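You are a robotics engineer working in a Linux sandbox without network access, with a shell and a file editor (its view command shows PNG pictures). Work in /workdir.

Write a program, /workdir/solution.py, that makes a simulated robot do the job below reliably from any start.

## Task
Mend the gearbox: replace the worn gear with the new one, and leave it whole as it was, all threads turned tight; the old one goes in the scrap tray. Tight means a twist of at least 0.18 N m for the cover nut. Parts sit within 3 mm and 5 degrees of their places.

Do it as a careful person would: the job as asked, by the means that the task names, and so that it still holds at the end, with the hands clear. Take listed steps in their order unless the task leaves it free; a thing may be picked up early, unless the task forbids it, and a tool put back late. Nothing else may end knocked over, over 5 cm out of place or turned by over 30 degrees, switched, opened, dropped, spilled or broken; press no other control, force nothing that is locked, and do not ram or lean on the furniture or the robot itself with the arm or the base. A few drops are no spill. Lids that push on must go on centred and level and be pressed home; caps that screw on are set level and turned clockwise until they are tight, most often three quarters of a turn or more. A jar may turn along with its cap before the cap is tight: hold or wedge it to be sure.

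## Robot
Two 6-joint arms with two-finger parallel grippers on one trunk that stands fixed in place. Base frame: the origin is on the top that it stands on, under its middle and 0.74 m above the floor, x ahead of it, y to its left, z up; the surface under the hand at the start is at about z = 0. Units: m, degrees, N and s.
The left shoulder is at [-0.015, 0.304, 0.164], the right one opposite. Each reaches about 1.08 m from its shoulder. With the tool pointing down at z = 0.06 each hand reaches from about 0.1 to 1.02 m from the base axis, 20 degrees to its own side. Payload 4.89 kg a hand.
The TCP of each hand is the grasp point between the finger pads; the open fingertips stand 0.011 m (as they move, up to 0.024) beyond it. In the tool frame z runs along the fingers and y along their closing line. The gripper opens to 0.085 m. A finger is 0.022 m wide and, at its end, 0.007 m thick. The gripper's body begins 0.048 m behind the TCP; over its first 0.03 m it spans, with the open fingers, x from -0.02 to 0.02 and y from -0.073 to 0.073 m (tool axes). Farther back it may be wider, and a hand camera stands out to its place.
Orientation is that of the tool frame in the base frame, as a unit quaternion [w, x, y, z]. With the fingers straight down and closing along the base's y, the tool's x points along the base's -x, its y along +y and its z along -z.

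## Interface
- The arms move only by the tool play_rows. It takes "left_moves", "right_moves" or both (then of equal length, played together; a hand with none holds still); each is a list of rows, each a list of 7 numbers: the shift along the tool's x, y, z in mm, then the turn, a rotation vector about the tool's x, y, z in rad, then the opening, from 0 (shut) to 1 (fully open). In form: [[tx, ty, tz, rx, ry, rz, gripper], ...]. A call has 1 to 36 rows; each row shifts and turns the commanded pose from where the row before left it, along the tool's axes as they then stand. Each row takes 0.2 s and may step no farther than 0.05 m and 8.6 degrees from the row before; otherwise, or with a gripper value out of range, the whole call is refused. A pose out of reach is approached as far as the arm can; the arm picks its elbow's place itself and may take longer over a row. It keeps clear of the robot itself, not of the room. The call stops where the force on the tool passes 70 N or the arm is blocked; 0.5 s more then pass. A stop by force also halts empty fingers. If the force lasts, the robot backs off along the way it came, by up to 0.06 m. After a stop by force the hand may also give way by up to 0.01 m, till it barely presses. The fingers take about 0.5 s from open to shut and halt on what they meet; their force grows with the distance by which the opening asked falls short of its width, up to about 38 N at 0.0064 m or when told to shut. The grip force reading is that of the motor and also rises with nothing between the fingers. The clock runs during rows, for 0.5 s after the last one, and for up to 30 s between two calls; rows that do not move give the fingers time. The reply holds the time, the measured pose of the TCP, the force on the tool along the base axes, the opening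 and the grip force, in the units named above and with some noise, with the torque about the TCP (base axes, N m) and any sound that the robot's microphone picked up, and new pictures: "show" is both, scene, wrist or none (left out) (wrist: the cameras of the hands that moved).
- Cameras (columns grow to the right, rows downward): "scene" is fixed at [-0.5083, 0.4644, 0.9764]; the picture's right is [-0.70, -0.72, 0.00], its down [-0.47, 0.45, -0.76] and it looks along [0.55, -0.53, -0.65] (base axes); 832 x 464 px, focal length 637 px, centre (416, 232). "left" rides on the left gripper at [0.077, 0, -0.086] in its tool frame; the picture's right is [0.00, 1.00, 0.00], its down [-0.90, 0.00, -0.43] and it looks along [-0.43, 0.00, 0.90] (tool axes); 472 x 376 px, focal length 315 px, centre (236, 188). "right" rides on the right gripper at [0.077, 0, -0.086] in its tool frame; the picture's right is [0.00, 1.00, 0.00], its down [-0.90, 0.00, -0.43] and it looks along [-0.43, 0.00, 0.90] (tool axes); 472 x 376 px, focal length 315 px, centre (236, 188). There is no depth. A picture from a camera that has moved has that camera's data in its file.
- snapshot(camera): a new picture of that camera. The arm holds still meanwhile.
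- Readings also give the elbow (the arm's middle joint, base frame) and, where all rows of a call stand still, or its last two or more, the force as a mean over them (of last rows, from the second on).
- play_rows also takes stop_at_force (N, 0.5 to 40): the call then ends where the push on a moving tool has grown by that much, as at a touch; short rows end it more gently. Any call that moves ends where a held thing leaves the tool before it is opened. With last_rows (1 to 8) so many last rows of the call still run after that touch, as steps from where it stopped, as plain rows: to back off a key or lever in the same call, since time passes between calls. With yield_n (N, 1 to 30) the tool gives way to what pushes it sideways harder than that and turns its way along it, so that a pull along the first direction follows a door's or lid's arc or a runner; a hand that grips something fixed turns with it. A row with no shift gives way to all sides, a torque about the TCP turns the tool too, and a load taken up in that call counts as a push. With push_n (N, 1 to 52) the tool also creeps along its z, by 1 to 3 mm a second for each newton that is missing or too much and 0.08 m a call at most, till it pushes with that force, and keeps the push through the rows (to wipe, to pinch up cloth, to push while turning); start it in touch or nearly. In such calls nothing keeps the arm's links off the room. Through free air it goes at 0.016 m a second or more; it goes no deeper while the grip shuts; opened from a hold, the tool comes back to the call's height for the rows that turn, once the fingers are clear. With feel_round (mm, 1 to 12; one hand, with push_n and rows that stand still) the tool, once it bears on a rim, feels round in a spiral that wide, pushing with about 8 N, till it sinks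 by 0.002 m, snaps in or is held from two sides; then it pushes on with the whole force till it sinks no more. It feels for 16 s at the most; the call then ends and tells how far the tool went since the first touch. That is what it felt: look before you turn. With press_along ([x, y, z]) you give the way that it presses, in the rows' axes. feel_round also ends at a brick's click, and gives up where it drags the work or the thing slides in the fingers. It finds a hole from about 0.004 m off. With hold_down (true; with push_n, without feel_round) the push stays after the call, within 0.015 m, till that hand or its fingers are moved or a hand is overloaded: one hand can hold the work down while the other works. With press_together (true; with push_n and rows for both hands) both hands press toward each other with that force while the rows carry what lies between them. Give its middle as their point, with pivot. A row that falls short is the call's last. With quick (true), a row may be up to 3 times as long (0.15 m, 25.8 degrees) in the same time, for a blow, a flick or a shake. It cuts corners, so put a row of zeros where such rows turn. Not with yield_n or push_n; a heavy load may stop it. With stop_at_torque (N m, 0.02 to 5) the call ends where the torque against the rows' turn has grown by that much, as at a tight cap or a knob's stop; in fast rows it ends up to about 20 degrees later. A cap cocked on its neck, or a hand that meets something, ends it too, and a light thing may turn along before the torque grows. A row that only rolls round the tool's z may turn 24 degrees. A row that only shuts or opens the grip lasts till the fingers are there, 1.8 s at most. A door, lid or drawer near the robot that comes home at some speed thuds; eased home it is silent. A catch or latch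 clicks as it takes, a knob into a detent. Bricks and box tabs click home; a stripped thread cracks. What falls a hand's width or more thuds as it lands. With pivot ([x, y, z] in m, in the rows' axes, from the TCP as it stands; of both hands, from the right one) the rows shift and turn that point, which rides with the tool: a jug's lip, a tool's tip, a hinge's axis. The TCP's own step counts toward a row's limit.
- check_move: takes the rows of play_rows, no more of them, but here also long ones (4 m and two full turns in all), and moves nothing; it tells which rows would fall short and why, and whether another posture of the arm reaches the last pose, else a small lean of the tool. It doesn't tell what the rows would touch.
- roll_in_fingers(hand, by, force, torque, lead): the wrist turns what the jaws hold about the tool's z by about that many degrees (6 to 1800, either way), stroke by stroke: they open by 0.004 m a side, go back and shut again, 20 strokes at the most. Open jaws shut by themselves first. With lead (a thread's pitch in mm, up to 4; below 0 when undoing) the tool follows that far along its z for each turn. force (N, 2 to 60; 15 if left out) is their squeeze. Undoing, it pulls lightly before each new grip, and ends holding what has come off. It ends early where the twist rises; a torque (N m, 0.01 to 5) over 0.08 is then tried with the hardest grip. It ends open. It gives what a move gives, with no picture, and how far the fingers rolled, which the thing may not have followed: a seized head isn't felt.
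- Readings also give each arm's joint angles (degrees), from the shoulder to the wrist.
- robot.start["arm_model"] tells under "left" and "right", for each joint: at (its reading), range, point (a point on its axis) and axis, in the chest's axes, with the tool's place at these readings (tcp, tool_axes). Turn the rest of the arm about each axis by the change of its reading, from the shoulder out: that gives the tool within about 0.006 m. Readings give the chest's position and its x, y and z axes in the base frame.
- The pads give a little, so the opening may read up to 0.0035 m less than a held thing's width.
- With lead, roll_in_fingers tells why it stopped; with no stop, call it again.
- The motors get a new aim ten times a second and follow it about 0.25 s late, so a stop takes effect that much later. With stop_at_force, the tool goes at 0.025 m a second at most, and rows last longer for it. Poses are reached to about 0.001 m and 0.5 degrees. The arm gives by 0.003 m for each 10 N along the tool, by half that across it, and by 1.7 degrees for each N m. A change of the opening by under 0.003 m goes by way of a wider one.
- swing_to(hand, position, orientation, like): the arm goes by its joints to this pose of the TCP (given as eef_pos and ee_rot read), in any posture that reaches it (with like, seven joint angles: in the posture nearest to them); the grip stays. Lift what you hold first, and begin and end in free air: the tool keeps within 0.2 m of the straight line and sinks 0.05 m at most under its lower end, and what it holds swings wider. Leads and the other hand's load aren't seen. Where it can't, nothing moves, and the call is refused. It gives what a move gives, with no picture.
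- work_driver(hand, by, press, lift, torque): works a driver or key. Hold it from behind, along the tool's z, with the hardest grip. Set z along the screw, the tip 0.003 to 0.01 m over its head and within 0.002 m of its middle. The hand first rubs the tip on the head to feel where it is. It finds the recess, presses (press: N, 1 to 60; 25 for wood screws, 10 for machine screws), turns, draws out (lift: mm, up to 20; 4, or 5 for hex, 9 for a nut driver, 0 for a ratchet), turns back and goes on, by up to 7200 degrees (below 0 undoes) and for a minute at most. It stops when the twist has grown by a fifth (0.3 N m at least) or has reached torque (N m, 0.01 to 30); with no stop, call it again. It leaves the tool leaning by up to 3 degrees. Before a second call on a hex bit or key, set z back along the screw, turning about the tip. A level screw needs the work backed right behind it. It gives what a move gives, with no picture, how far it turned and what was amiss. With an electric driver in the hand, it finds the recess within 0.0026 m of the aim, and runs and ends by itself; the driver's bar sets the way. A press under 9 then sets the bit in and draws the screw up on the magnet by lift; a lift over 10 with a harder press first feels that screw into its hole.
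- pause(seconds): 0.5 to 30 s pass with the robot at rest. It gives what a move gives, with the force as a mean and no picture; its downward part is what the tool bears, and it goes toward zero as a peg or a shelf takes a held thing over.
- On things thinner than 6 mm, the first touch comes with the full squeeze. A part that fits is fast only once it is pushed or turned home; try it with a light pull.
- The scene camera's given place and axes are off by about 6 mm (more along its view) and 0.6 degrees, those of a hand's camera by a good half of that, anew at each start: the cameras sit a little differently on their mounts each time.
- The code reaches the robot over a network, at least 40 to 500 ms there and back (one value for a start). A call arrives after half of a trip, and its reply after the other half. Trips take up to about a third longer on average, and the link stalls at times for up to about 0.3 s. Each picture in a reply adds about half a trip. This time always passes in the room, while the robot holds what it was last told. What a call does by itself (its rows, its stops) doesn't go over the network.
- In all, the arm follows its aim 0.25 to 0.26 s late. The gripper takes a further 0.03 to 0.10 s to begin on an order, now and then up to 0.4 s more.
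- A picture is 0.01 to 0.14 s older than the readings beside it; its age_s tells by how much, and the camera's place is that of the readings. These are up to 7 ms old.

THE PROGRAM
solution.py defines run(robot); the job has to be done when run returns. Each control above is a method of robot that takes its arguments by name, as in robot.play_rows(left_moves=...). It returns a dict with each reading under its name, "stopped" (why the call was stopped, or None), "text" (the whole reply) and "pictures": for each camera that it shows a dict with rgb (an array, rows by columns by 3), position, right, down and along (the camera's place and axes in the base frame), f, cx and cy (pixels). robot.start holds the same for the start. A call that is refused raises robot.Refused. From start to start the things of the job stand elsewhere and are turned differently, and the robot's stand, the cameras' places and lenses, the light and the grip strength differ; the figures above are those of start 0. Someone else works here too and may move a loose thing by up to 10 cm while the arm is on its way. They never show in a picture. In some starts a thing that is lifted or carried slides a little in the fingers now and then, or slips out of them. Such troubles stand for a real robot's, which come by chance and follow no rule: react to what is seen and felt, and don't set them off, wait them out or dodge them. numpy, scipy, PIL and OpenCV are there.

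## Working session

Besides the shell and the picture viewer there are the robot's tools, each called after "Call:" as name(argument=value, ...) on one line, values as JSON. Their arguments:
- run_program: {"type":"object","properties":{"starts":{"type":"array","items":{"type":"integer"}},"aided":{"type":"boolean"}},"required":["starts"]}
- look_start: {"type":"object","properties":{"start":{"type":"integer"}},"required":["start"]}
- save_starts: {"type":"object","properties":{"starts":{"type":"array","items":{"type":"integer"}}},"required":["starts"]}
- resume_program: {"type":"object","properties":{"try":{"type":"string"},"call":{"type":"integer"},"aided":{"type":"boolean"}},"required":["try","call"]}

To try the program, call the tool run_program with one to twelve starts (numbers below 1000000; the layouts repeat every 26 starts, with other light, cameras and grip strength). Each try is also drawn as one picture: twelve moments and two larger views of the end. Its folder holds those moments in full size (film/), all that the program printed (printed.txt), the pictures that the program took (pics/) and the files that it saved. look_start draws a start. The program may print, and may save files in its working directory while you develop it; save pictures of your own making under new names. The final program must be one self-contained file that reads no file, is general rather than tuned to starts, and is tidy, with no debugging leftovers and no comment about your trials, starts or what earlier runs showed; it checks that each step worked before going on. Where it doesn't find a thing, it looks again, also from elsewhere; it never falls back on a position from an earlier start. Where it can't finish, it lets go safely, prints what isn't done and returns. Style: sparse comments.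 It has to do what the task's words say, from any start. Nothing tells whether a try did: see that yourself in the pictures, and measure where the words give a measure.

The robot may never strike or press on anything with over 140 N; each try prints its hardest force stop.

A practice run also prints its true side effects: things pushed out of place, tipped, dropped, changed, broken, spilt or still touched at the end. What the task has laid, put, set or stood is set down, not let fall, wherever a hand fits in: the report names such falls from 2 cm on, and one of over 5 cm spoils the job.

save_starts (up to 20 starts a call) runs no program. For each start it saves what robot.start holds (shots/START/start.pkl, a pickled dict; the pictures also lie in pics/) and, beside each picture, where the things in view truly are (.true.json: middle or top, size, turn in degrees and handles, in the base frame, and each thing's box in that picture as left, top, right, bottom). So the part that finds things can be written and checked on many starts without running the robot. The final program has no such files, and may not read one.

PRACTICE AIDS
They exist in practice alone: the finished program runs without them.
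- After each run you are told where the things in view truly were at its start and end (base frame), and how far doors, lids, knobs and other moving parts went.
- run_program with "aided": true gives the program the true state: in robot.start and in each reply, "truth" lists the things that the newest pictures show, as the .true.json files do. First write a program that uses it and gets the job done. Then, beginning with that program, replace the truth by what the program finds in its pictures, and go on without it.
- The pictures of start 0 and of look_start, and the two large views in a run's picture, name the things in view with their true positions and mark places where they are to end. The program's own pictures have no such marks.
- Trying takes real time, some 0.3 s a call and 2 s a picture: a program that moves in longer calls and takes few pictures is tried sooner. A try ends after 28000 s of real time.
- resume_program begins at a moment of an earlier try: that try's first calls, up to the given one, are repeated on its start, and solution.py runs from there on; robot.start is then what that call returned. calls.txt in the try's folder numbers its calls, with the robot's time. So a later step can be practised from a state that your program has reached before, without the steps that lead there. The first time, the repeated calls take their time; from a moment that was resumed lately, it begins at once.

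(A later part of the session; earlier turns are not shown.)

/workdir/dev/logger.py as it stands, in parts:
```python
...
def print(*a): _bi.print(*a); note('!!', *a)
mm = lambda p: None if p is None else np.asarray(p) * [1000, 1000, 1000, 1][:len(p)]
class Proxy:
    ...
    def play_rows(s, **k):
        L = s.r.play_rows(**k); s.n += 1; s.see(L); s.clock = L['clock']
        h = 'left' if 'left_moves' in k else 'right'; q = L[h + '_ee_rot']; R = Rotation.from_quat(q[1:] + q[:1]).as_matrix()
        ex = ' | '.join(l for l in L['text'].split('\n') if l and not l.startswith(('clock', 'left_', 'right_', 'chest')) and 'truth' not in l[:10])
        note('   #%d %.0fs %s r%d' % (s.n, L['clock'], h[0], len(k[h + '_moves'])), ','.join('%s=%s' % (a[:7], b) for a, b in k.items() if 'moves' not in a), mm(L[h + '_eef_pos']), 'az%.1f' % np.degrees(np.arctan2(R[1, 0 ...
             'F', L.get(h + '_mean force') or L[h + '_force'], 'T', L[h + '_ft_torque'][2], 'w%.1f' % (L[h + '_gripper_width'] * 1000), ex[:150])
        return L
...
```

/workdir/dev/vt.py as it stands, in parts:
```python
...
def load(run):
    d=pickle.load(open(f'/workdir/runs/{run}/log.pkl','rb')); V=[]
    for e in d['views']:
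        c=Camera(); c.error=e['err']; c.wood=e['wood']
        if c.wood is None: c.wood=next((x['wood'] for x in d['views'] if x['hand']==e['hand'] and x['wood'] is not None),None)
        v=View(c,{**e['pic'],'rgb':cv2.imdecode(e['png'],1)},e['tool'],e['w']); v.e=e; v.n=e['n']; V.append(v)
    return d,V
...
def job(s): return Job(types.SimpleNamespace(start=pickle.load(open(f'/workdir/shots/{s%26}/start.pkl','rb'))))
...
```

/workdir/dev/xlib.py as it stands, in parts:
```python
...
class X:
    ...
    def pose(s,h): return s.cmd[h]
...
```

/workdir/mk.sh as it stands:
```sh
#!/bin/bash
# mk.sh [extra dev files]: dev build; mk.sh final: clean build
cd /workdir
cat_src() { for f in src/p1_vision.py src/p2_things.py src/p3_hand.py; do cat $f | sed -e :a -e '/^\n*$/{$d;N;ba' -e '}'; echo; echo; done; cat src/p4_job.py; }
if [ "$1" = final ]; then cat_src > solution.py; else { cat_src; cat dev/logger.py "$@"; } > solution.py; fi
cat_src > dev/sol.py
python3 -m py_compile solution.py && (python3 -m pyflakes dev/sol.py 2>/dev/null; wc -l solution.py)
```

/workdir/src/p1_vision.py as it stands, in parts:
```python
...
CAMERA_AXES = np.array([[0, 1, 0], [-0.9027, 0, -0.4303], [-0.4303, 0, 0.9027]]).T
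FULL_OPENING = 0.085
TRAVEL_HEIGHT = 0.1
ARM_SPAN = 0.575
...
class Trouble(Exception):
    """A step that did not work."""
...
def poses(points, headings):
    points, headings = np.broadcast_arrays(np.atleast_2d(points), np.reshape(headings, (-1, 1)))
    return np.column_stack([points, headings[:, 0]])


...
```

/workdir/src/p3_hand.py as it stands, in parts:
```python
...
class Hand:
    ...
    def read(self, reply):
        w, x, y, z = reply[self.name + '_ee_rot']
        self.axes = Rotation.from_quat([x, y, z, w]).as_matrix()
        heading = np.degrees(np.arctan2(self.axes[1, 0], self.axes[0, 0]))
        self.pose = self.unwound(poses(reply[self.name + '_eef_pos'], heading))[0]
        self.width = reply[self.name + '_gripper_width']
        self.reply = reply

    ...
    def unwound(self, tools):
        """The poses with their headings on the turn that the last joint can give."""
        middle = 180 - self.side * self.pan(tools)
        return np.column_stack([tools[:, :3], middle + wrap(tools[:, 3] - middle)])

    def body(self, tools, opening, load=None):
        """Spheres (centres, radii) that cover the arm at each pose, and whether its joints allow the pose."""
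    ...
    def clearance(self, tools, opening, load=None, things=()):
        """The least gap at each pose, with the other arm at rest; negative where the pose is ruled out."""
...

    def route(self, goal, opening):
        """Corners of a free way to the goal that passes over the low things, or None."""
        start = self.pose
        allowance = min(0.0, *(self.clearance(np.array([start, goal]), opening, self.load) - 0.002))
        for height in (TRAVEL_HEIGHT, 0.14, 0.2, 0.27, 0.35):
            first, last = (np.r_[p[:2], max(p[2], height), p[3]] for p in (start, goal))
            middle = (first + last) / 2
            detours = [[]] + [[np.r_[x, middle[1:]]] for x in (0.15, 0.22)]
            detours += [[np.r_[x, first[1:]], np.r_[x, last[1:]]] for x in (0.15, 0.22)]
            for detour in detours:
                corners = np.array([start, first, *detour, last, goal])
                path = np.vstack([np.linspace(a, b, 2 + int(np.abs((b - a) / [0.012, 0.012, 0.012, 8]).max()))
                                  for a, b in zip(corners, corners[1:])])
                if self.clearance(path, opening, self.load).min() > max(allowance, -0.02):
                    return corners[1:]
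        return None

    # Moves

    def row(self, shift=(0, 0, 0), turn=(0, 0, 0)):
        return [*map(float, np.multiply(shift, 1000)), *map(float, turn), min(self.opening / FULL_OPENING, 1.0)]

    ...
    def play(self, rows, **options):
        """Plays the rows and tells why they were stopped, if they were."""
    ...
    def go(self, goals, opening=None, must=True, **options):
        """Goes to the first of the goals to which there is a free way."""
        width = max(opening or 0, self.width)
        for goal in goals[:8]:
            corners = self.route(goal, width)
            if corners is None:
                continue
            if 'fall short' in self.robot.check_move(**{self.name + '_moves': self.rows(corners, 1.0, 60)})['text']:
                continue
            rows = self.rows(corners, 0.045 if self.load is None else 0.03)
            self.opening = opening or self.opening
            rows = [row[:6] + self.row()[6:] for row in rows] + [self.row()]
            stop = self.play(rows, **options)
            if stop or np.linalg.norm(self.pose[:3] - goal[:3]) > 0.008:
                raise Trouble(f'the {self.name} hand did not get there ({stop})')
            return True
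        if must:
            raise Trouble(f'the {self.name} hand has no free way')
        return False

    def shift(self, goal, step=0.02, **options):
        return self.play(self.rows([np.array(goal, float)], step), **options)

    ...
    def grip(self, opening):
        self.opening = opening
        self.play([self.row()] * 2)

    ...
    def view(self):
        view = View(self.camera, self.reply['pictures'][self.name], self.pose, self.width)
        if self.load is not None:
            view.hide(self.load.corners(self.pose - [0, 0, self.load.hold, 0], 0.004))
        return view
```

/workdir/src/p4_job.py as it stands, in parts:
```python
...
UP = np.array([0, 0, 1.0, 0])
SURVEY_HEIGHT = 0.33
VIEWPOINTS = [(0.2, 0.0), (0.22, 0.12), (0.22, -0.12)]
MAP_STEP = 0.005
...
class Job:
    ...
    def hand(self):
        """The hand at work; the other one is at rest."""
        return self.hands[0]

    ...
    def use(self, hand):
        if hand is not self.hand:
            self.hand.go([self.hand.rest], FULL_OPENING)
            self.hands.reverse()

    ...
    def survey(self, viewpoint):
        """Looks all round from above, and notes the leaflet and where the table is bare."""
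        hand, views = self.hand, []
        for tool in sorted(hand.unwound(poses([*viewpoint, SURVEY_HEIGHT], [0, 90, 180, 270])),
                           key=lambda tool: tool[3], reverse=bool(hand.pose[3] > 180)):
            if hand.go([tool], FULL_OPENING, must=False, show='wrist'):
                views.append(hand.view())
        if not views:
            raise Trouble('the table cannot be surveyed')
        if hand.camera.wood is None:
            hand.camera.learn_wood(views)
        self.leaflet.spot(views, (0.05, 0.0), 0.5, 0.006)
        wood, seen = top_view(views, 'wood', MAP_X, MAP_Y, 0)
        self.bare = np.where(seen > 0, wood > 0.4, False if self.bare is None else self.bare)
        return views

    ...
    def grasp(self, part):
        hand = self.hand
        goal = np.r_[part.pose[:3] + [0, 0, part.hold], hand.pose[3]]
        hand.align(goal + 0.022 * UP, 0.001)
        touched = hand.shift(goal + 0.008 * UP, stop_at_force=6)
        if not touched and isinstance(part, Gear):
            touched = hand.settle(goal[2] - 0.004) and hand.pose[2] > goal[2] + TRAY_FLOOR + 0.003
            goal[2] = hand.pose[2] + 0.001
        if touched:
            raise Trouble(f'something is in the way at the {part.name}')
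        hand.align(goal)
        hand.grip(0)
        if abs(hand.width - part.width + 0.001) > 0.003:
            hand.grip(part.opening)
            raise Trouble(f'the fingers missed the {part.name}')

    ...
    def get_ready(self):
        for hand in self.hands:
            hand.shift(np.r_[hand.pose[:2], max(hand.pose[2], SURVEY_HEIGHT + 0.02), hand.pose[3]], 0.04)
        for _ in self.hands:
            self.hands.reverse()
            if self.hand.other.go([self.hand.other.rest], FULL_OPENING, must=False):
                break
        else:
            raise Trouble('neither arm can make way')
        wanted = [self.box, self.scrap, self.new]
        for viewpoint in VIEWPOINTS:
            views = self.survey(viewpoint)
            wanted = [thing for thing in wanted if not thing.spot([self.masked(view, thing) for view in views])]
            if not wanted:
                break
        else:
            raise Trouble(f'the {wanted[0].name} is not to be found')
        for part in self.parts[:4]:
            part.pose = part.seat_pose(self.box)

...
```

View /workdir/dev/a.png

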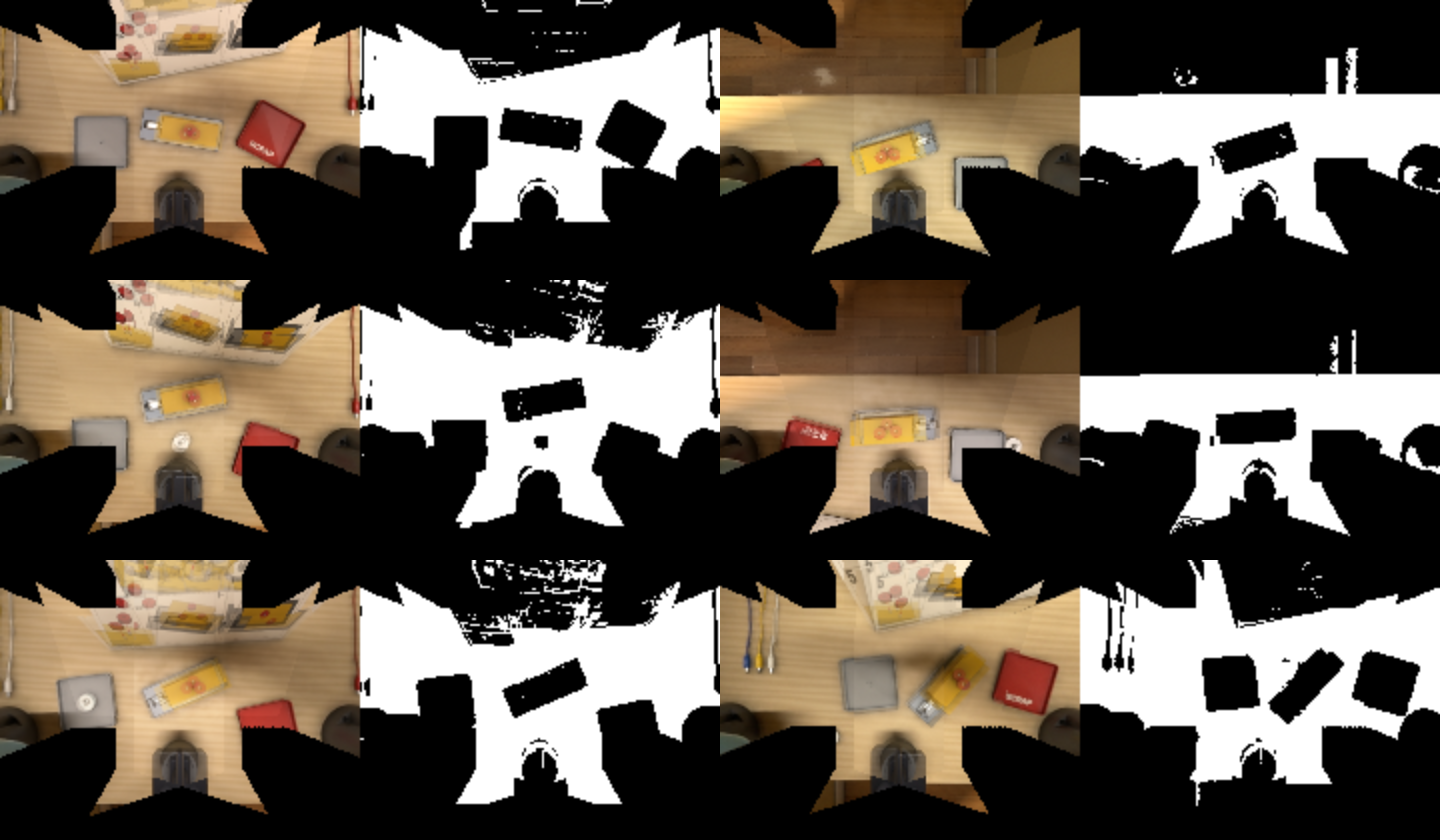

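```bash
cd /workdir && cat > dev/m1.py <<'EOF'
def main(job):
    try: job.get_ready()
    except Trouble as e: print(e)
    h = job.hand
    for az in ([0, 90, 180, 270] if h.pose[3] < 180 else [270, 180, 90, 0]): pass
    for tool in sorted(h.unwound(poses([.2, 0, .33], [0, 90, 180, 270])), key=lambda t: t[3], reverse=bool(h.pose[3] > 180)):
        if h.go([tool], 1e-6, must=False, show='wrist'): h.view()
    if h.go(list(h.unwound(poses([.16, 0, .4], 180))), 1e-6, must=False, show='both'): h.view()
EOF
./mk.sh dev/m1.py
```

```text
1155 solution.py
```

Call:
run_program(starts=[26,33,35,41], aided=true)

```text
start 26: the program ran to its end; ended at 7 s after 4 calls; force stops 0; side effects: none; picture: runs/013_start26/film.png
truly, at the start (base frame, m): gearbox housing middle [0.138, -0.063, 0.029], turned -81.0 degrees; new gear middle [0.164, 0.144, 0.013], turned -39.0 degrees; gearbox cover middle [0.141, -0.081, 0.04], turned -81.0 degrees; cover nut middle [0.141, -0.081, 0.054], turned -81.0 degrees; scrap tray top [0.136, -0.265, 0.004], turned -85.0 degrees; gearbox leaflet middle [0.454, -0.09, 0.133], turned -83.0 degrees; green jack plug middle [0.538, -0.509, 0.006], turned -90.0 degrees; green patch lead middle [0.385, -0.51, 0.003]; red jack plug middle [0.538, -0.481, 0.006], turned -90.0 degrees; red patch lead middle [0.385, -0.48, 0.003]
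truly, at the end (base frame, m): gearbox housing middle [0.138, -0.063, 0.029], turned -81.0 degrees; new gear middle [0.164, 0.144, 0.013], turned -39.0 degrees; gearbox cover middle [0.141, -0.081, 0.04], turned -81.0 degrees; cover nut middle [0.141, -0.081, 0.054], turned -81.0 degrees; scrap tray top [0.136, -0.265, 0.004], turned -85.0 degrees; green jack plug middle [0.538, -0.509, 0.006], turned -90.0 degrees; green patch lead middle [0.385, -0.51, 0.003]; red jack plug middle [0.538, -0.481, 0.006], turned -90.0 degrees; red patch lead middle [0.385, -0.48, 0.003]
the table cannot be surveyed
clock 6.8 calls 4 cpu 4

start 33: the program ran to its end; ended at 22 s after 12 calls; force stops 0; side effects: none; picture: runs/013_start33/film.png
truly, at the start (base frame, m): gearbox housing middle [0.129, 0.007, 0.029], turned 107.0 degrees; new gear middle [0.016, -0.241, 0.013], turned 102.0 degrees; gearbox cover middle [0.124, 0.024, 0.04], turned 107.0 degrees; cover nut middle [0.124, 0.024, 0.054], turned 107.0 degrees; scrap tray top [0.023, 0.227, 0.004], turned 114.0 degrees
truly, at the end (base frame, m): gearbox housing middle [0.129, 0.007, 0.029], turned 107.0 degrees; new gear middle [0.016, -0.241, 0.013], turned 102.0 degrees; gearbox cover middle [0.124, 0.024, 0.04], turned 107.0 degrees; cover nut middle [0.124, 0.024, 0.054], turned 107.0 degrees; scrap tray top [0.023, 0.227, 0.004], turned 114.0 degrees
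neither arm can make way
clock 21.4 calls 12 cpu 1

start 35: the program ran to its end; ended at 24 s after 12 calls; force stops 0; side effects: none; picture: runs/013_start35/film.png
truly, at the start (base frame, m): gearbox housing middle [0.201, -0.009, 0.029], turned -79.0 degrees; new gear middle [0.096, -0.006, 0.009], turned -23.0 degrees; gearbox cover middle [0.205, -0.027, 0.04], turned -79.0 degrees; cover nut middle [0.205, -0.027, 0.054], turned -79.0 degrees; scrap tray top [0.07, -0.212, 0.004], turned -108.0 degrees; red jack plug middle [0.488, -0.431, 0.006], turned -90.0 degrees; green jack plug middle [0.488, -0.459, 0.006], turned -90.0 degrees; red patch lead middle [0.335, -0.43, 0.003]; green patch lead middle [0.335, -0.46, 0.003]; gearbox leaflet middle [0.406, -0.046, 0.133], turned -96.0 degrees
truly, at the end (base frame, m): gearbox housing middle [0.201, -0.009, 0.029], turned -79.0 degrees; new gear middle [0.096, -0.006, 0.009], turned -23.0 degrees; gearbox cover middle [0.205, -0.027, 0.04], turned -79.0 degrees; cover nut middle [0.205, -0.027, 0.054], turned -79.0 degrees; scrap tray top [0.07, -0.212, 0.004], turned -108.0 degrees; red jack plug middle [0.488, -0.431, 0.006], turned -90.0 degrees; green jack plug middle [0.488, -0.459, 0.006], turned -90.0 degrees; red patch lead middle [0.335, -0.43, 0.003]; green patch lead middle [0.335, -0.46, 0.003]; gearbox leaflet middle [0.406, -0.046, 0.133], turned -96.0 degrees; spares tray middle [0.087, 0.193, 0.006], turned -89.0 degrees
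neither arm can make way
clock 23.3 calls 12 cpu 1

start 41: the program ran to its end; ended at 44 s after 22 calls; force stops 0; side effects: none; picture: runs/013_start41/film.png
truly, at the start (base frame, m): gearbox housing middle [0.109, 0.038, 0.029], turned -89.0 degrees; new gear middle [0.246, 0.129, 0.009], turned -123.0 degrees; gearbox cover middle [0.109, 0.02, 0.04], turned -89.0 degrees; cover nut middle [0.109, 0.02, 0.054], turned -89.0 degrees; scrap tray top [0.138, -0.168, 0.004], turned -81.0 degrees; gearbox leaflet middle [0.444, 0.008, 0.133], turned -90.0 degrees; red jack plug middle [0.538, -0.381, 0.006], turned -90.0 degrees; green jack plug middle [0.538, -0.409, 0.006], turned -90.0 degrees; white jack plug middle [0.538, 0.461, 0.006], turned -90.0 degrees; red patch lead middle [0.385, -0.38, 0.003]; yellow jack plug middle [0.538, 0.491, 0.006], turned -90.0 degrees; white patch lead middle [0.385, 0.46, 0.003]; green patch lead middle [0.385, -0.41, 0.003]; yellow patch lead middle [0.385, 0.49, 0.003]; blue jack plug middle [0.538, 0.521, 0.006], turned -90.0 degrees; blue patch lead middle [0.385, 0.52, 0.003]
truly, at the end (base frame, m): gearbox housing middle [0.109, 0.038, 0.029], turned -89.0 degrees; new gear middle [0.246, 0.129, 0.009], turned -123.0 degrees; gearbox cover middle [0.109, 0.02, 0.04], turned -89.0 degrees; cover nut middle [0.109, 0.02, 0.054], turned -89.0 degrees; scrap tray top [0.138, -0.168, 0.004], turned -81.0 degrees; gearbox leaflet middle [0.444, 0.008, 0.133], turned -90.0 degrees; scrap tray middle [0.138, -0.168, 0.006], turned -81.0 degrees
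clock 43.9 calls 22 cpu 3
```

```bash
cd /workdir && for s in 26 33 35 41; do echo "== $s"; cut -c1-260 runs/013_start$s/trace.txt | head -24; done; python3 -c "
import pickle
for s in range(26):
    d=pickle.load(open(f'shots/{s}/start.pkl','rb')); print(s,d['arm_model']['left']['point'][0],d['left_eef_pos'],d['right_eef_pos'])"
```

```text
== 26
   #1 1s l r1  [558.3 -33.  350.4] az180.0 t0.0 F [0.1, 0.4, 0.5] T 0.02 w85.3 left joints allow a turn about the tool's z of: [200.0, -140.0]
   #2 2s r r1  [ 458.8 -615.1  350.5] az-179.9 t0.2 F [-0.3, 0.1, 0.2] T -0.02 w85.2 right joints allow a turn about the tool's z of: [210.0, -130.0]
   #4 7s l r17  [-18.4 169.9 698.9] az-179.9 t0.0 F [0.8, -0.7, -0.5] T 0.01 w85.3 left joints allow a turn about the tool's z of: [250.0, -90.0]
survey 
!! the table cannot be surveyed
!! clock 6.8 calls 4 cpu 4
== 33
   #1 1s l r3  [647.8 306.8 350.3] az180.0 t0.1 F [-0.2, -1.3, 0.3] T -0.03 w85.1 left joints allow a turn about the tool's z of: [170.0, -170.0]
   #2 2s r r1  [ 543.3 -142.2  350.5] az180.0 t0.1 F [0.0, -0.2, -0.9] T 0.02 w85.2 right joints allow a turn about the tool's z of: [160.0, -190.0]
!! neither arm can make way
   #4 8s l r24 show=wrist [197.1  -1.2 325.5] az-0.1 t0.1 F [-0.4, 0.0, 0.2] T 0.02 w0.0 left joints allow a turn about the tool's z of: [50.0, -300.0]
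   #6 12s l r13 show=wrist [202.2   0.5 334.6] az90.1 t0.1 F [0.6, -0.1, -0.2] T -0.04 w0.0 left joints allow a turn about the tool's z of: [130.0, -210.0]
   #8 15s l r13 show=wrist [199.7  -0.6 330.4] az-180.0 t0.2 F [-0.5, -0.2, 1.0] T -0.01 w0.0 left joints allow a turn about the tool's z of: [220.0, -120.0]
   #10 18s l r13 show=wrist [200.4   0.5 330.1] az-89.8 t0.2 F [0.2, -0.1, -0.6] T -0.02 w0.0 left joints allow a turn about the tool's z of: [310.0, -30.0]
   #12 21s l r13 show=both [160.3  -1.6 400.2] az-179.9 t0.4 F [-0.5, -0.2, -0.8] T 0.02 w0.0 left joints allow a turn about the tool's z of: [230.0, -110.0]
!! clock 21.4 calls 12 cpu 1
== 35
   #1 1s l r1  [553.   93.3 350.1] az180.0 t0.0 F [-0.2, -0.4, 0.7] T 0.0 w85.3 left joints allow a turn about the tool's z of: [190.0, -150.0] | head pan, tilt: [-29.7, 61.6]
   #2 2s r r2  [ 496.1 -421.1  348.7] az180.0 t0.1 F [-0.6, 1.1, 0.5] T 0.01 w85.4 right joints allow a turn about the tool's z of: [190.0, -150.0] | head pan, tilt: [-29.7, 61.6]
!! neither arm can make way
   #4 9s l r24 show=wrist [199.8   0.  329.7] az-0.2 t0.2 F [-0.1, -0.1, -0.4] T 0.0 w0.0 left joints allow a turn about the tool's z of: [40.0, -300.0] | head pan, tilt: [-29.7, 61.6]
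   #6 12s l r13 show=wrist [199.9   0.1 328.9] az90.2 t0.3 F [0.3, -0.2, -0.2] T 0.0 w0.0 left joints allow a turn about the tool's z of: [140.0, -210.0] | head pan, tilt: [-29.7, 61.6]
   #8 16s l r13 show=wrist [199.6   0.1 329.6] az180.0 t0.2 F [-0.4, 0.1, -0.9] T 0.03 w0.0 left joints allow a turn about the tool's z of: [220.0, -120.0] | head pan, tilt: [-29.7, 61.6]
   #10 20s l r13 show=wrist [200.3   0.4 330.4] az-89.7 t0.1 F [0.4, 0.5, -0.2] T 0.0 w0.0 left joints allow a turn about the tool's z of: [320.0, -30.0] | head pan, tilt: [-29.7, 61.6]
   #12 23s l r13 show=both [159.9   0.4 399.8] az179.8 t0.2 F [-0.3, -0.2, 0.3] T 0.03 w0.0 left joints allow a turn about the tool's z of: [230.0, -110.0] | head pan, tilt: [-29.7, 61.6]
!! clock 23.3 calls 12 cpu 1
== 41
   #1 1s l r1  [504.3 246.5 350.9] az180.0 t0.1 F [0.6, 0.0, -0.3] T 0.01 w85.3 left joints allow a turn about the tool's z of: [180.0, -170.0]
   #2 2s r r1  [ 566.  -201.1  350.1] az180.0 t0.1 F [-0.3, -0.7, -0.3] T 0.05 w85.0 right joints allow a turn about the tool's z of: [160.0, -180.0]
   #4 8s l r22  [-19.5 169.  699.6] az180.0 t0.2 F [0.1, 0.2, 0.8] T 0.0 w85.3 left joints allow a turn about the tool's z of: [250.0, -90.0]
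survey 
   #6 12s r r13 show=wrist [198.5  -1.1 331.1] az89.8 t0.0 F [-0.8, 1.3, -0.4] T 0.02 w85.0 right joints allow a turn about the tool's z of: [30.0, -320.0]
   #8 16s r r13 show=wrist [201.3   1.1 329. ] az-179.9 t0.0 F [-0.1, -0.4, 0.2] T 0.02 w85.0 right joints allow a turn about the tool's z of: [120.0, -220.0]
   #10 20s r r13 show=wrist [200.2   0.3 330.1] az-89.8 t0.3 F [0.0, 0.0, -0.2] T 0.04 w85.0 right joints allow a turn about the tool's z of: [210.0, -130.0]
   #12 24s r r13 show=wrist [200.5   0.1 330.1] az-0.2 t0.3 F [0.2, 0.5, 0.0] T 0.01 w85.0 right joints allow a turn about the tool's z of: [300.0, -50.0]
    match 0.67
  > spot leaflet True [356.  12.   0.   0.] err [8.5 4. ] 0.0
    match 0.82
  > spot gearbox True [110.  20.   0. 270.] err [ 0.7 -0. ] -1.0
    match 0.89
  > spot scrap tray True [ 138. -168.    0.    6.] err [-0.  0.] 87.0
    match 0.82
  > spot new gear True [246. 128.   0.   0.] err [ 0. -1.] 123.0
   #14 28s r r2 show=wrist [200.2   1.1 329.8] az0.3 t0.2 F [0.6, 0.3, 0.0] T -0.05 w0.0 right joints allow a turn about the tool's z of: [300.0, -40.0]
   #16 32s r r13 show=wrist [199.4  -1.8 329.9] az-90.3 t0.0 F [0.7, 0.4, 0.9] T 0.02 w0.0 right joints allow a turn about the tool's z of: [210.0, -140.0]
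   #18 36s r r13 show=wrist [200.3   0.6 330.3] az-179.9 t0.1 F [-0.6, 0.2, 0.5] T -0.01 w0.0 right joints allow a turn about the tool's z of: [120.0, -220.0]
   #20 40s r r13 show=wrist [199.9  -0.3 329.9] az89.8 t0.1 F [0.0, 0.4, -0.5] T 0.02 w0.0 right joints allow a turn about the tool's z of: [30.0, -310.0]
   #22 44s r r13 show=both [159.4  -0.2 399.8] az-179.9 t0.4 F [0.3, 0.2, 0.2] T -0.01 w0.0 right joints allow a turn about the tool's z of: [110.0, -230.0]
!! clock 43.9 calls 22 cpu 3
0 [0.06, 0.42, 0.0] [0.5574, -0.0638, 0.3058] [0.5105, -0.4944, 0.2898]
1 [0.06, 0.42, 0.0] [0.3787, 0.5062, 0.3036] [0.3875, 0.0242, 0.2589]
2 [0.06, 0.42, 0.0] [0.5139, 0.2251, 0.2851] [0.6466, -0.3384, 0.2787]
3 [0.06, 0.42, 0.0] [0.6241, 0.1757, 0.2879] [0.5337, -0.3711, 0.2474]
4 [0.06, 0.42, 0.0] [0.549, 0.1155, 0.2494] [0.6039, -0.3574, 0.3127]
5 [0.06, 0.42, 0.0] [0.5574, 0.0631, 0.3235] [0.527, -0.3001, 0.2918]
6 [0.06, 0.42, 0.0] [0.6313, 0.3836, 0.2451] [0.5465, -0.1268, 0.3235]
7 [0.06, 0.42, 0.0] [0.6464, 0.2762, 0.2559] [0.548, -0.12, 0.2898]
8 [0.06, 0.42, 0.0] [0.5791, 0.2587, 0.3363] [0.5595, -0.3347, 0.3373]
9 [0.06, 0.42, 0.0] [0.5974, 0.1281, 0.2944] [0.5049, -0.4352, 0.3431]
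10 [0.06, 0.42, 0.0] [0.3873, -0.0272, 0.2457] [0.4973, -0.5519, 0.2859]
11 [0.06, 0.42, 0.0] [0.5321, 0.1783, 0.2967] [0.5923, -0.4147, 0.2998]
12 [0.06, 0.42, 0.0] [0.5227, 0.2041, 0.3203] [0.6566, -0.3615, 0.3117]
13 [0.06, 0.42, 0.0] [0.6212, 0.2685, 0.3186] [0.5275, -0.191, 0.2634]
14 [0.06, 0.42, 0.0] [0.4532, 0.5748, 0.2588] [0.5612, 0.0156, 0.3091]
15 [0.06, 0.42, 0.0] [0.6095, 0.4096, 0.3023] [0.5371, -0.162, 0.277]
16 [0.06, 0.42, 0.0] [0.5431, 0.1417, 0.3022] [0.5536, -0.311, 0.345]
17 [0.06, 0.42, 0.0] [0.4657, -0.0923, 0.3129] [0.5107, -0.5875, 0.3101]
18 [0.06, 0.42, 0.0] [0.3868, -0.037, 0.3277] [0.4157, -0.6051, 0.3161]
19 [0.06, 0.42, 0.0] [0.603, 0.1304, 0.3035] [0.543, -0.3704, 0.2473]
20 [0.06, 0.42, 0.0] [0.5267, 0.1939, 0.2812] [0.5856, -0.2511, 0.2653]
21 [0.06, 0.42, 0.0] [0.6281, 0.2553, 0.2849] [0.5153, -0.2218, 0.3039]
22 [0.06, 0.42, 0.0] [0.3999, 0.5558, 0.2673] [0.5608, -0.0167, 0.2598]
23 [0.06, 0.42, 0.0] [0.6212, 0.2124, 0.245] [0.6029, -0.2827, 0.3348]
24 [0.06, 0.42, 0.0] [0.5885, 0.5392, 0.2564] [0.6191, -0.0783, 0.2711]
25 [0.06, 0.42, 0.0] [0.5359, 0.1663, 0.2922] [0.5463, -0.2949, 0.3206]
```

View /workdir/runs/013_start41/film.png

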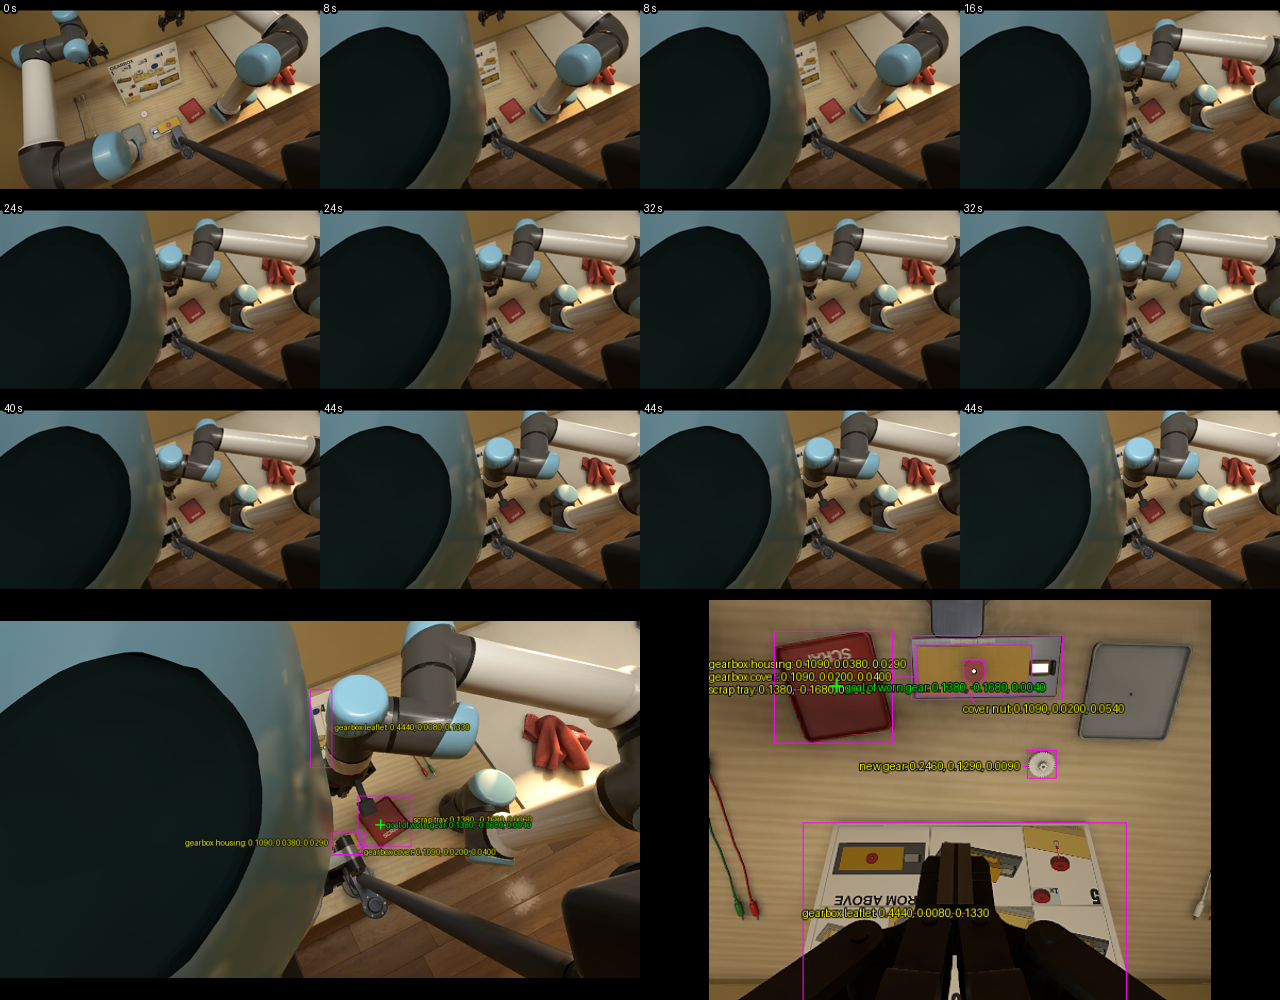

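```bash
cd /workdir/dev && cat > t6.py <<'EOF'
from vt import *
np.set_printoptions(precision=0,suppress=True,linewidth=220)
for s in (0,1,7,9,14,18):
    j=job(s)
    for h in j.hands:
        h.pose[2]=.35
        for goal in (h.rest,h.unwound(poses([.2,0,.33],180))[0]):
            path=np.linspace(h.pose,goal,14)
            c,r,ok=h.body(path,.085)
            print(s,h.name,h.route(goal,.085) is not None,h.clearance(path,.085)*1000,'span',((ARM_SPAN-abs(c[...,1])-r).min(1)*1000)[::4],(ARM_SPAN-abs(c[0,:,1])-r).argmin())
EOF
python3 t6.py
```

```text
0 left True [75. 75. 75. 75. 75. 75. 72. 55. 39. 27. 19. 18. 27. 55.] span [75. 75. 39. 27.] 1
0 left True [75. 75. 75. 75. 75. 75. 75. 75. 75. 75. 75. 65. 52. 39.] span [75. 75. 75. 52.] 1
0 right False [  -49.   -25.    -2.    20.    42.    62.    75. -1000. -1000. -1000. -1000. -1000.    -3.    55.] span [-49.  42.  75.  -3.] 5
0 right False [-49. -19.  10.  37.  63.  75.  75.  61.  40.  23.  13.  13.  22.  38.] span [-49.  63.  40.  22.] 5
1 left False [  -27.    -1.    24.    48. -1000. -1000. -1000. -1000. -1000. -1000. -1000. -1000.    -5.    55.] span [-27.  73.  75.  -5.] 5
1 left False [-27.  -0.  24.  46.  67.  75.  75.  45.  18.   1.  -4.   2.  17.  39.] span [-27.  67.  18.  17.] 5
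1 right True [75. 75. 75. 68. 52. 38. 25. 15.  7.  3.  3. 10. 25. 55.] span [75. 52.  7. 25.] 1
1 right True [75. 75. 75. 75. 75. 75. 75. 75. 71. 65. 58. 52. 45. 39.] span [75. 75. 71. 45.] 1
7 left True [75. 75. 75. 75. 75. 75. 69. 55. 38. 19.  1. -6.  9. 55.] span [75. 75. 38.  9.] 1
7 left True [75. 75. 75. 75. 75. 75. 75. 72. 62. 53. 45. 39. 37. 39.] span [75. 75. 62. 37.] 1
7 right False [75. 75. 75. 75. 66. 52. 39. 26. 13.  3. -3. -0. 16. 55.] span [75. 66. 13. 16.] 1
7 right True [75. 75. 75. 75. 75. 75. 75. 73. 66. 59. 52. 46. 42. 38.] span [75. 75. 66. 42.] 1
9 left False [75. 75. 75. 75. 75. 63. 50. 35. 22.  9.  1.  1. 16. 55.] span [75. 75. 22. 16.] 1
9 left True [75. 75. 75. 75. 75. 75. 75. 75. 72. 64. 56. 49. 43. 38.] span [75. 75. 72. 43.] 1
9 right False [   -7.    12.    30.    47.    63.    75.    75. -1000. -1000. -1000. -1000.   -23.    -1.    55.] span [-7. 63. 70. -1.] 5
9 right True [-7. 19. 44. 68. 75. 75. 69. 51. 35. 22. 16. 17. 24. 38.] span [-7. 75. 35. 24.] 5
14 left False [  -93.   -62.   -31.    -0.    30.    56. -1000. -1000. -1000. -1000. -1000. -1000.    -8.    55.] span [-93.  30.  75.  -8.] 5
14 left False [-93. -58. -25.   6.  35.  61.  75.  75.  43.  17.   4.   4.  16.  39.] span [-93.  35.  43.  16.] 5
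14 right True [75. 75. 75. 75. 75. 75. 61. 45. 31. 20. 13. 13. 24. 55.] span [75. 75. 31. 24.] 1
14 right True [75. 75. 75. 75. 75. 75. 75. 75. 75. 75. 72. 61. 49. 38.] span [75. 75. 75. 49.] 1
18 left True [75. 75. 75. 73. 57. 42. 29. 18. 10.  5.  5. 11. 26. 55.] span [75. 57. 10. 26.] 1
18 left True [75. 75. 75. 75. 75. 75. 75. 75. 74. 67. 60. 53. 46. 39.] span [75. 75. 74. 46.] 1
18 right False [ -106.   -72.   -39.    -5.    28. -1000. -1000. -1000. -1000. -1000. -1000. -1000.    -9.    55.] span [-106.   28.   75.   -9.] 34
18 right False [-106.  -66.  -31.    1.   29.   55.   75.   75.   45.   13.   -2.   -1.   13.   39.] span [-106.   29.   45.   13.] 34
```

```bash
cd /workdir && python3 - <<'EOF'
p='/workdir/src/p3_hand.py'; s=open(p).read()
i=s.index("    def route("); j=s.index("    # Moves")
s=s[:i]+'''    def route(self, goal, opening):
        """Corners of a free way to the goal that passes over the low things, or None."""
        for height in (TRAVEL_HEIGHT, 0.14, 0.2, 0.27, 0.35):
            first, last = (np.r_[p[:2], max(p[2], height), p[3]] for p in (self.pose, goal))
            middle = (first + last) / 2
            detours = [[]] + [[np.r_[x, y, middle[2:]]] for y in (middle[1], 0) for x in (0.15, 0.22, 0.3)]
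            detours += [[np.r_[x, first[1:]], np.r_[x, last[1:]]] for x in (0.15, 0.22)]
            for detour in detours:
                corners = np.array([self.pose, first, *detour, last, goal])
                path = np.vstack([np.linspace(a, b, 2 + int(np.abs((b - a) / [0.012, 0.012, 0.012, 8]).max()))
                                  for a, b in zip(corners, corners[1:])])
                room = self.clearance(path, opening, self.load)
                free = np.argmax(room > 0)
                if room[free:].min() > 0 and room.min() > min(room[0], 0) - 0.003:
                    return corners[1:]
        return None

'''+s[j:]
open(p,'w').write(s)
p='/workdir/src/p4_job.py'; s=open(p).read()
s=s.replace("SURVEY_HEIGHT = 0.33","SURVEY_HEIGHT = 0.38").replace("[(0.2, 0.0), (0.22, 0.12), (0.22, -0.12)]","[(0.16, 0.0), (0.22, 0.1), (0.22, -0.1)]")
s=s.replace("if hand.go([tool], FULL_OPENING, must=False, show='wrist'):\n                views.append(hand.view())","if hand.go([tool], SHUT, must=False, show='wrist'):\n                views.append(hand.view())")
s=s.replace("max(hand.pose[2], SURVEY_HEIGHT + 0.02)","max(hand.pose[2], SURVEY_HEIGHT)")
s=s.replace("""        for _ in self.hands:
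            self.hands.reverse()
            if self.hand.other.go([self.hand.other.rest], FULL_OPENING, must=False):
                break
        else:
            raise Trouble('neither arm can make way')
""","""        self.hands.sort(key=lambda hand: hand.side * hand.pose[1])
        self.use(self.hand.other)
""")
s=s.replace("hand.grip(0)","hand.grip(SHUT)")
open(p,'w').write(s)
p='/workdir/src/p1_vision.py'; s=open(p).read()
s=s.replace("FULL_OPENING = 0.085\n","SHUT, FULL_OPENING = 0.0, 0.085\n")
open(p,'w').write(s)
p='/workdir/src/p3_hand.py'; s=open(p).read()
s=s.replace("""        width = max(opening or 0, self.width)
""","""        opening = self.opening if opening is None else opening
        width = max(opening, self.width)
""")
s=s.replace("""            rows = self.rows(corners, 0.045 if self.load is None else 0.03)
            self.opening = opening or self.opening
            rows = [row[:6] + self.row()[6:] for row in rows] + [self.row()]
            stop = self.play(rows, **options)
""","""            self.opening = opening
            stop = self.play(self.rows(corners, 0.03 if self.load else 0.045) + [self.row()], **options)
""")
open(p,'w').write(s)
p='/workdir/dev/logger.py'; s=open(p).read()
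s=s.replace("'right_', 'chest')","'right_', 'chest', 'left joints', 'right joints', 'head pan')")
open(p,'w').write(s)
EOF
cat > dev/m1.py <<'EOF'
def main(job):
    global VIEWPOINTS
    VIEWPOINTS = VIEWPOINTS[:1]
    try: job.get_ready()
    except Trouble as e: print(e)
EOF
./mk.sh dev/m1.py; cd dev; cat > t6.py <<'EOF'
from vt import *
for s in range(26):
    j=job(s); j.hands.sort(key=lambda h:h.side*h.pose[1]); o=[]
    for h in j.hands:
        h.pose[2]=.38
        for goal in (h.rest,*h.unwound(poses([.16,0,.38],[0,90]))):
            r=h.route(goal,.085); o.append('X' if r is None else str(len(r)))
        h.pose=h.rest
        for goal in h.unwound(poses([.16,0,.38],[0,90,270])):
            r=h.route(goal,.085); o.append('X' if r is None else str(len(r)))
        o.append(' ')
    print(s,''.join(o),end=' | ')
EOF
python3 t6.py
```

```text
1147 solution.py
0 333444 444444  | 1 333444 444444  | 2 433444 433444  | 3 333444 433444  | 4 333444 433444  | 5 333444 433444  | 6 333444 433444  | 7 333444 433444  | 8 433444 433444  | 9 333444 433444  | 10 333444 444444  | 11 433444 433444  | 12 433444 433444  | 13 433444 433444  | 14 333444 444444  | 15 433444 433444  | 16 433444 433444  | 17 333444 444444  | 18 333444 444444  | 19 333444 433444  | 20 433444 433444  | 21 433444 433444  | 22 333444 444444  | 23 433444 433444  | 24 333444 433444  | 25 433444 433444  | 
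```

```bash
cd /workdir && python3 - <<'EOF'
p='/workdir/src/p3_hand.py'; s=open(p).read()
s=s.replace("""            self.opening = opening
            stop = self.play(self.rows(corners, 0.03 if self.load else 0.045) + [self.row()], **options)
""","""            step = 0.03 if self.load else 0.045
            rise = self.rows(corners[:1], step) if corners[0, 2] > self.pose[2] else []
            self.opening = opening
            stop = self.play(rise + self.rows(corners, step)[len(rise):] + [self.row()], **options)
""")
open(p,'w').write(s)
EOF
cat > dev/m1.py <<'EOF'
def main(job):
    global VIEWPOINTS
    VIEWPOINTS = VIEWPOINTS[:1]
    try: job.get_ready()
    except Trouble as e: print(e)
    h = job.hand
    if job.box.pose is not None and job.box.pose[0] > .2 and abs(job.box.pose[1] + .027) < .006:
        for x in (.068, .058):
            h.shift(np.r_[x, 0, .16, h.unwound(poses([x, 0, .16], 0))[0, 3]], .04)
            print(h.shift(np.r_[x, 0, .07, h.pose[3]], .01, stop_at_force=3), mm(h.pose))
            h.shift(h.pose + .06 * UP)
EOF
./mk.sh dev/m1.py
```

```text
1155 solution.py
```

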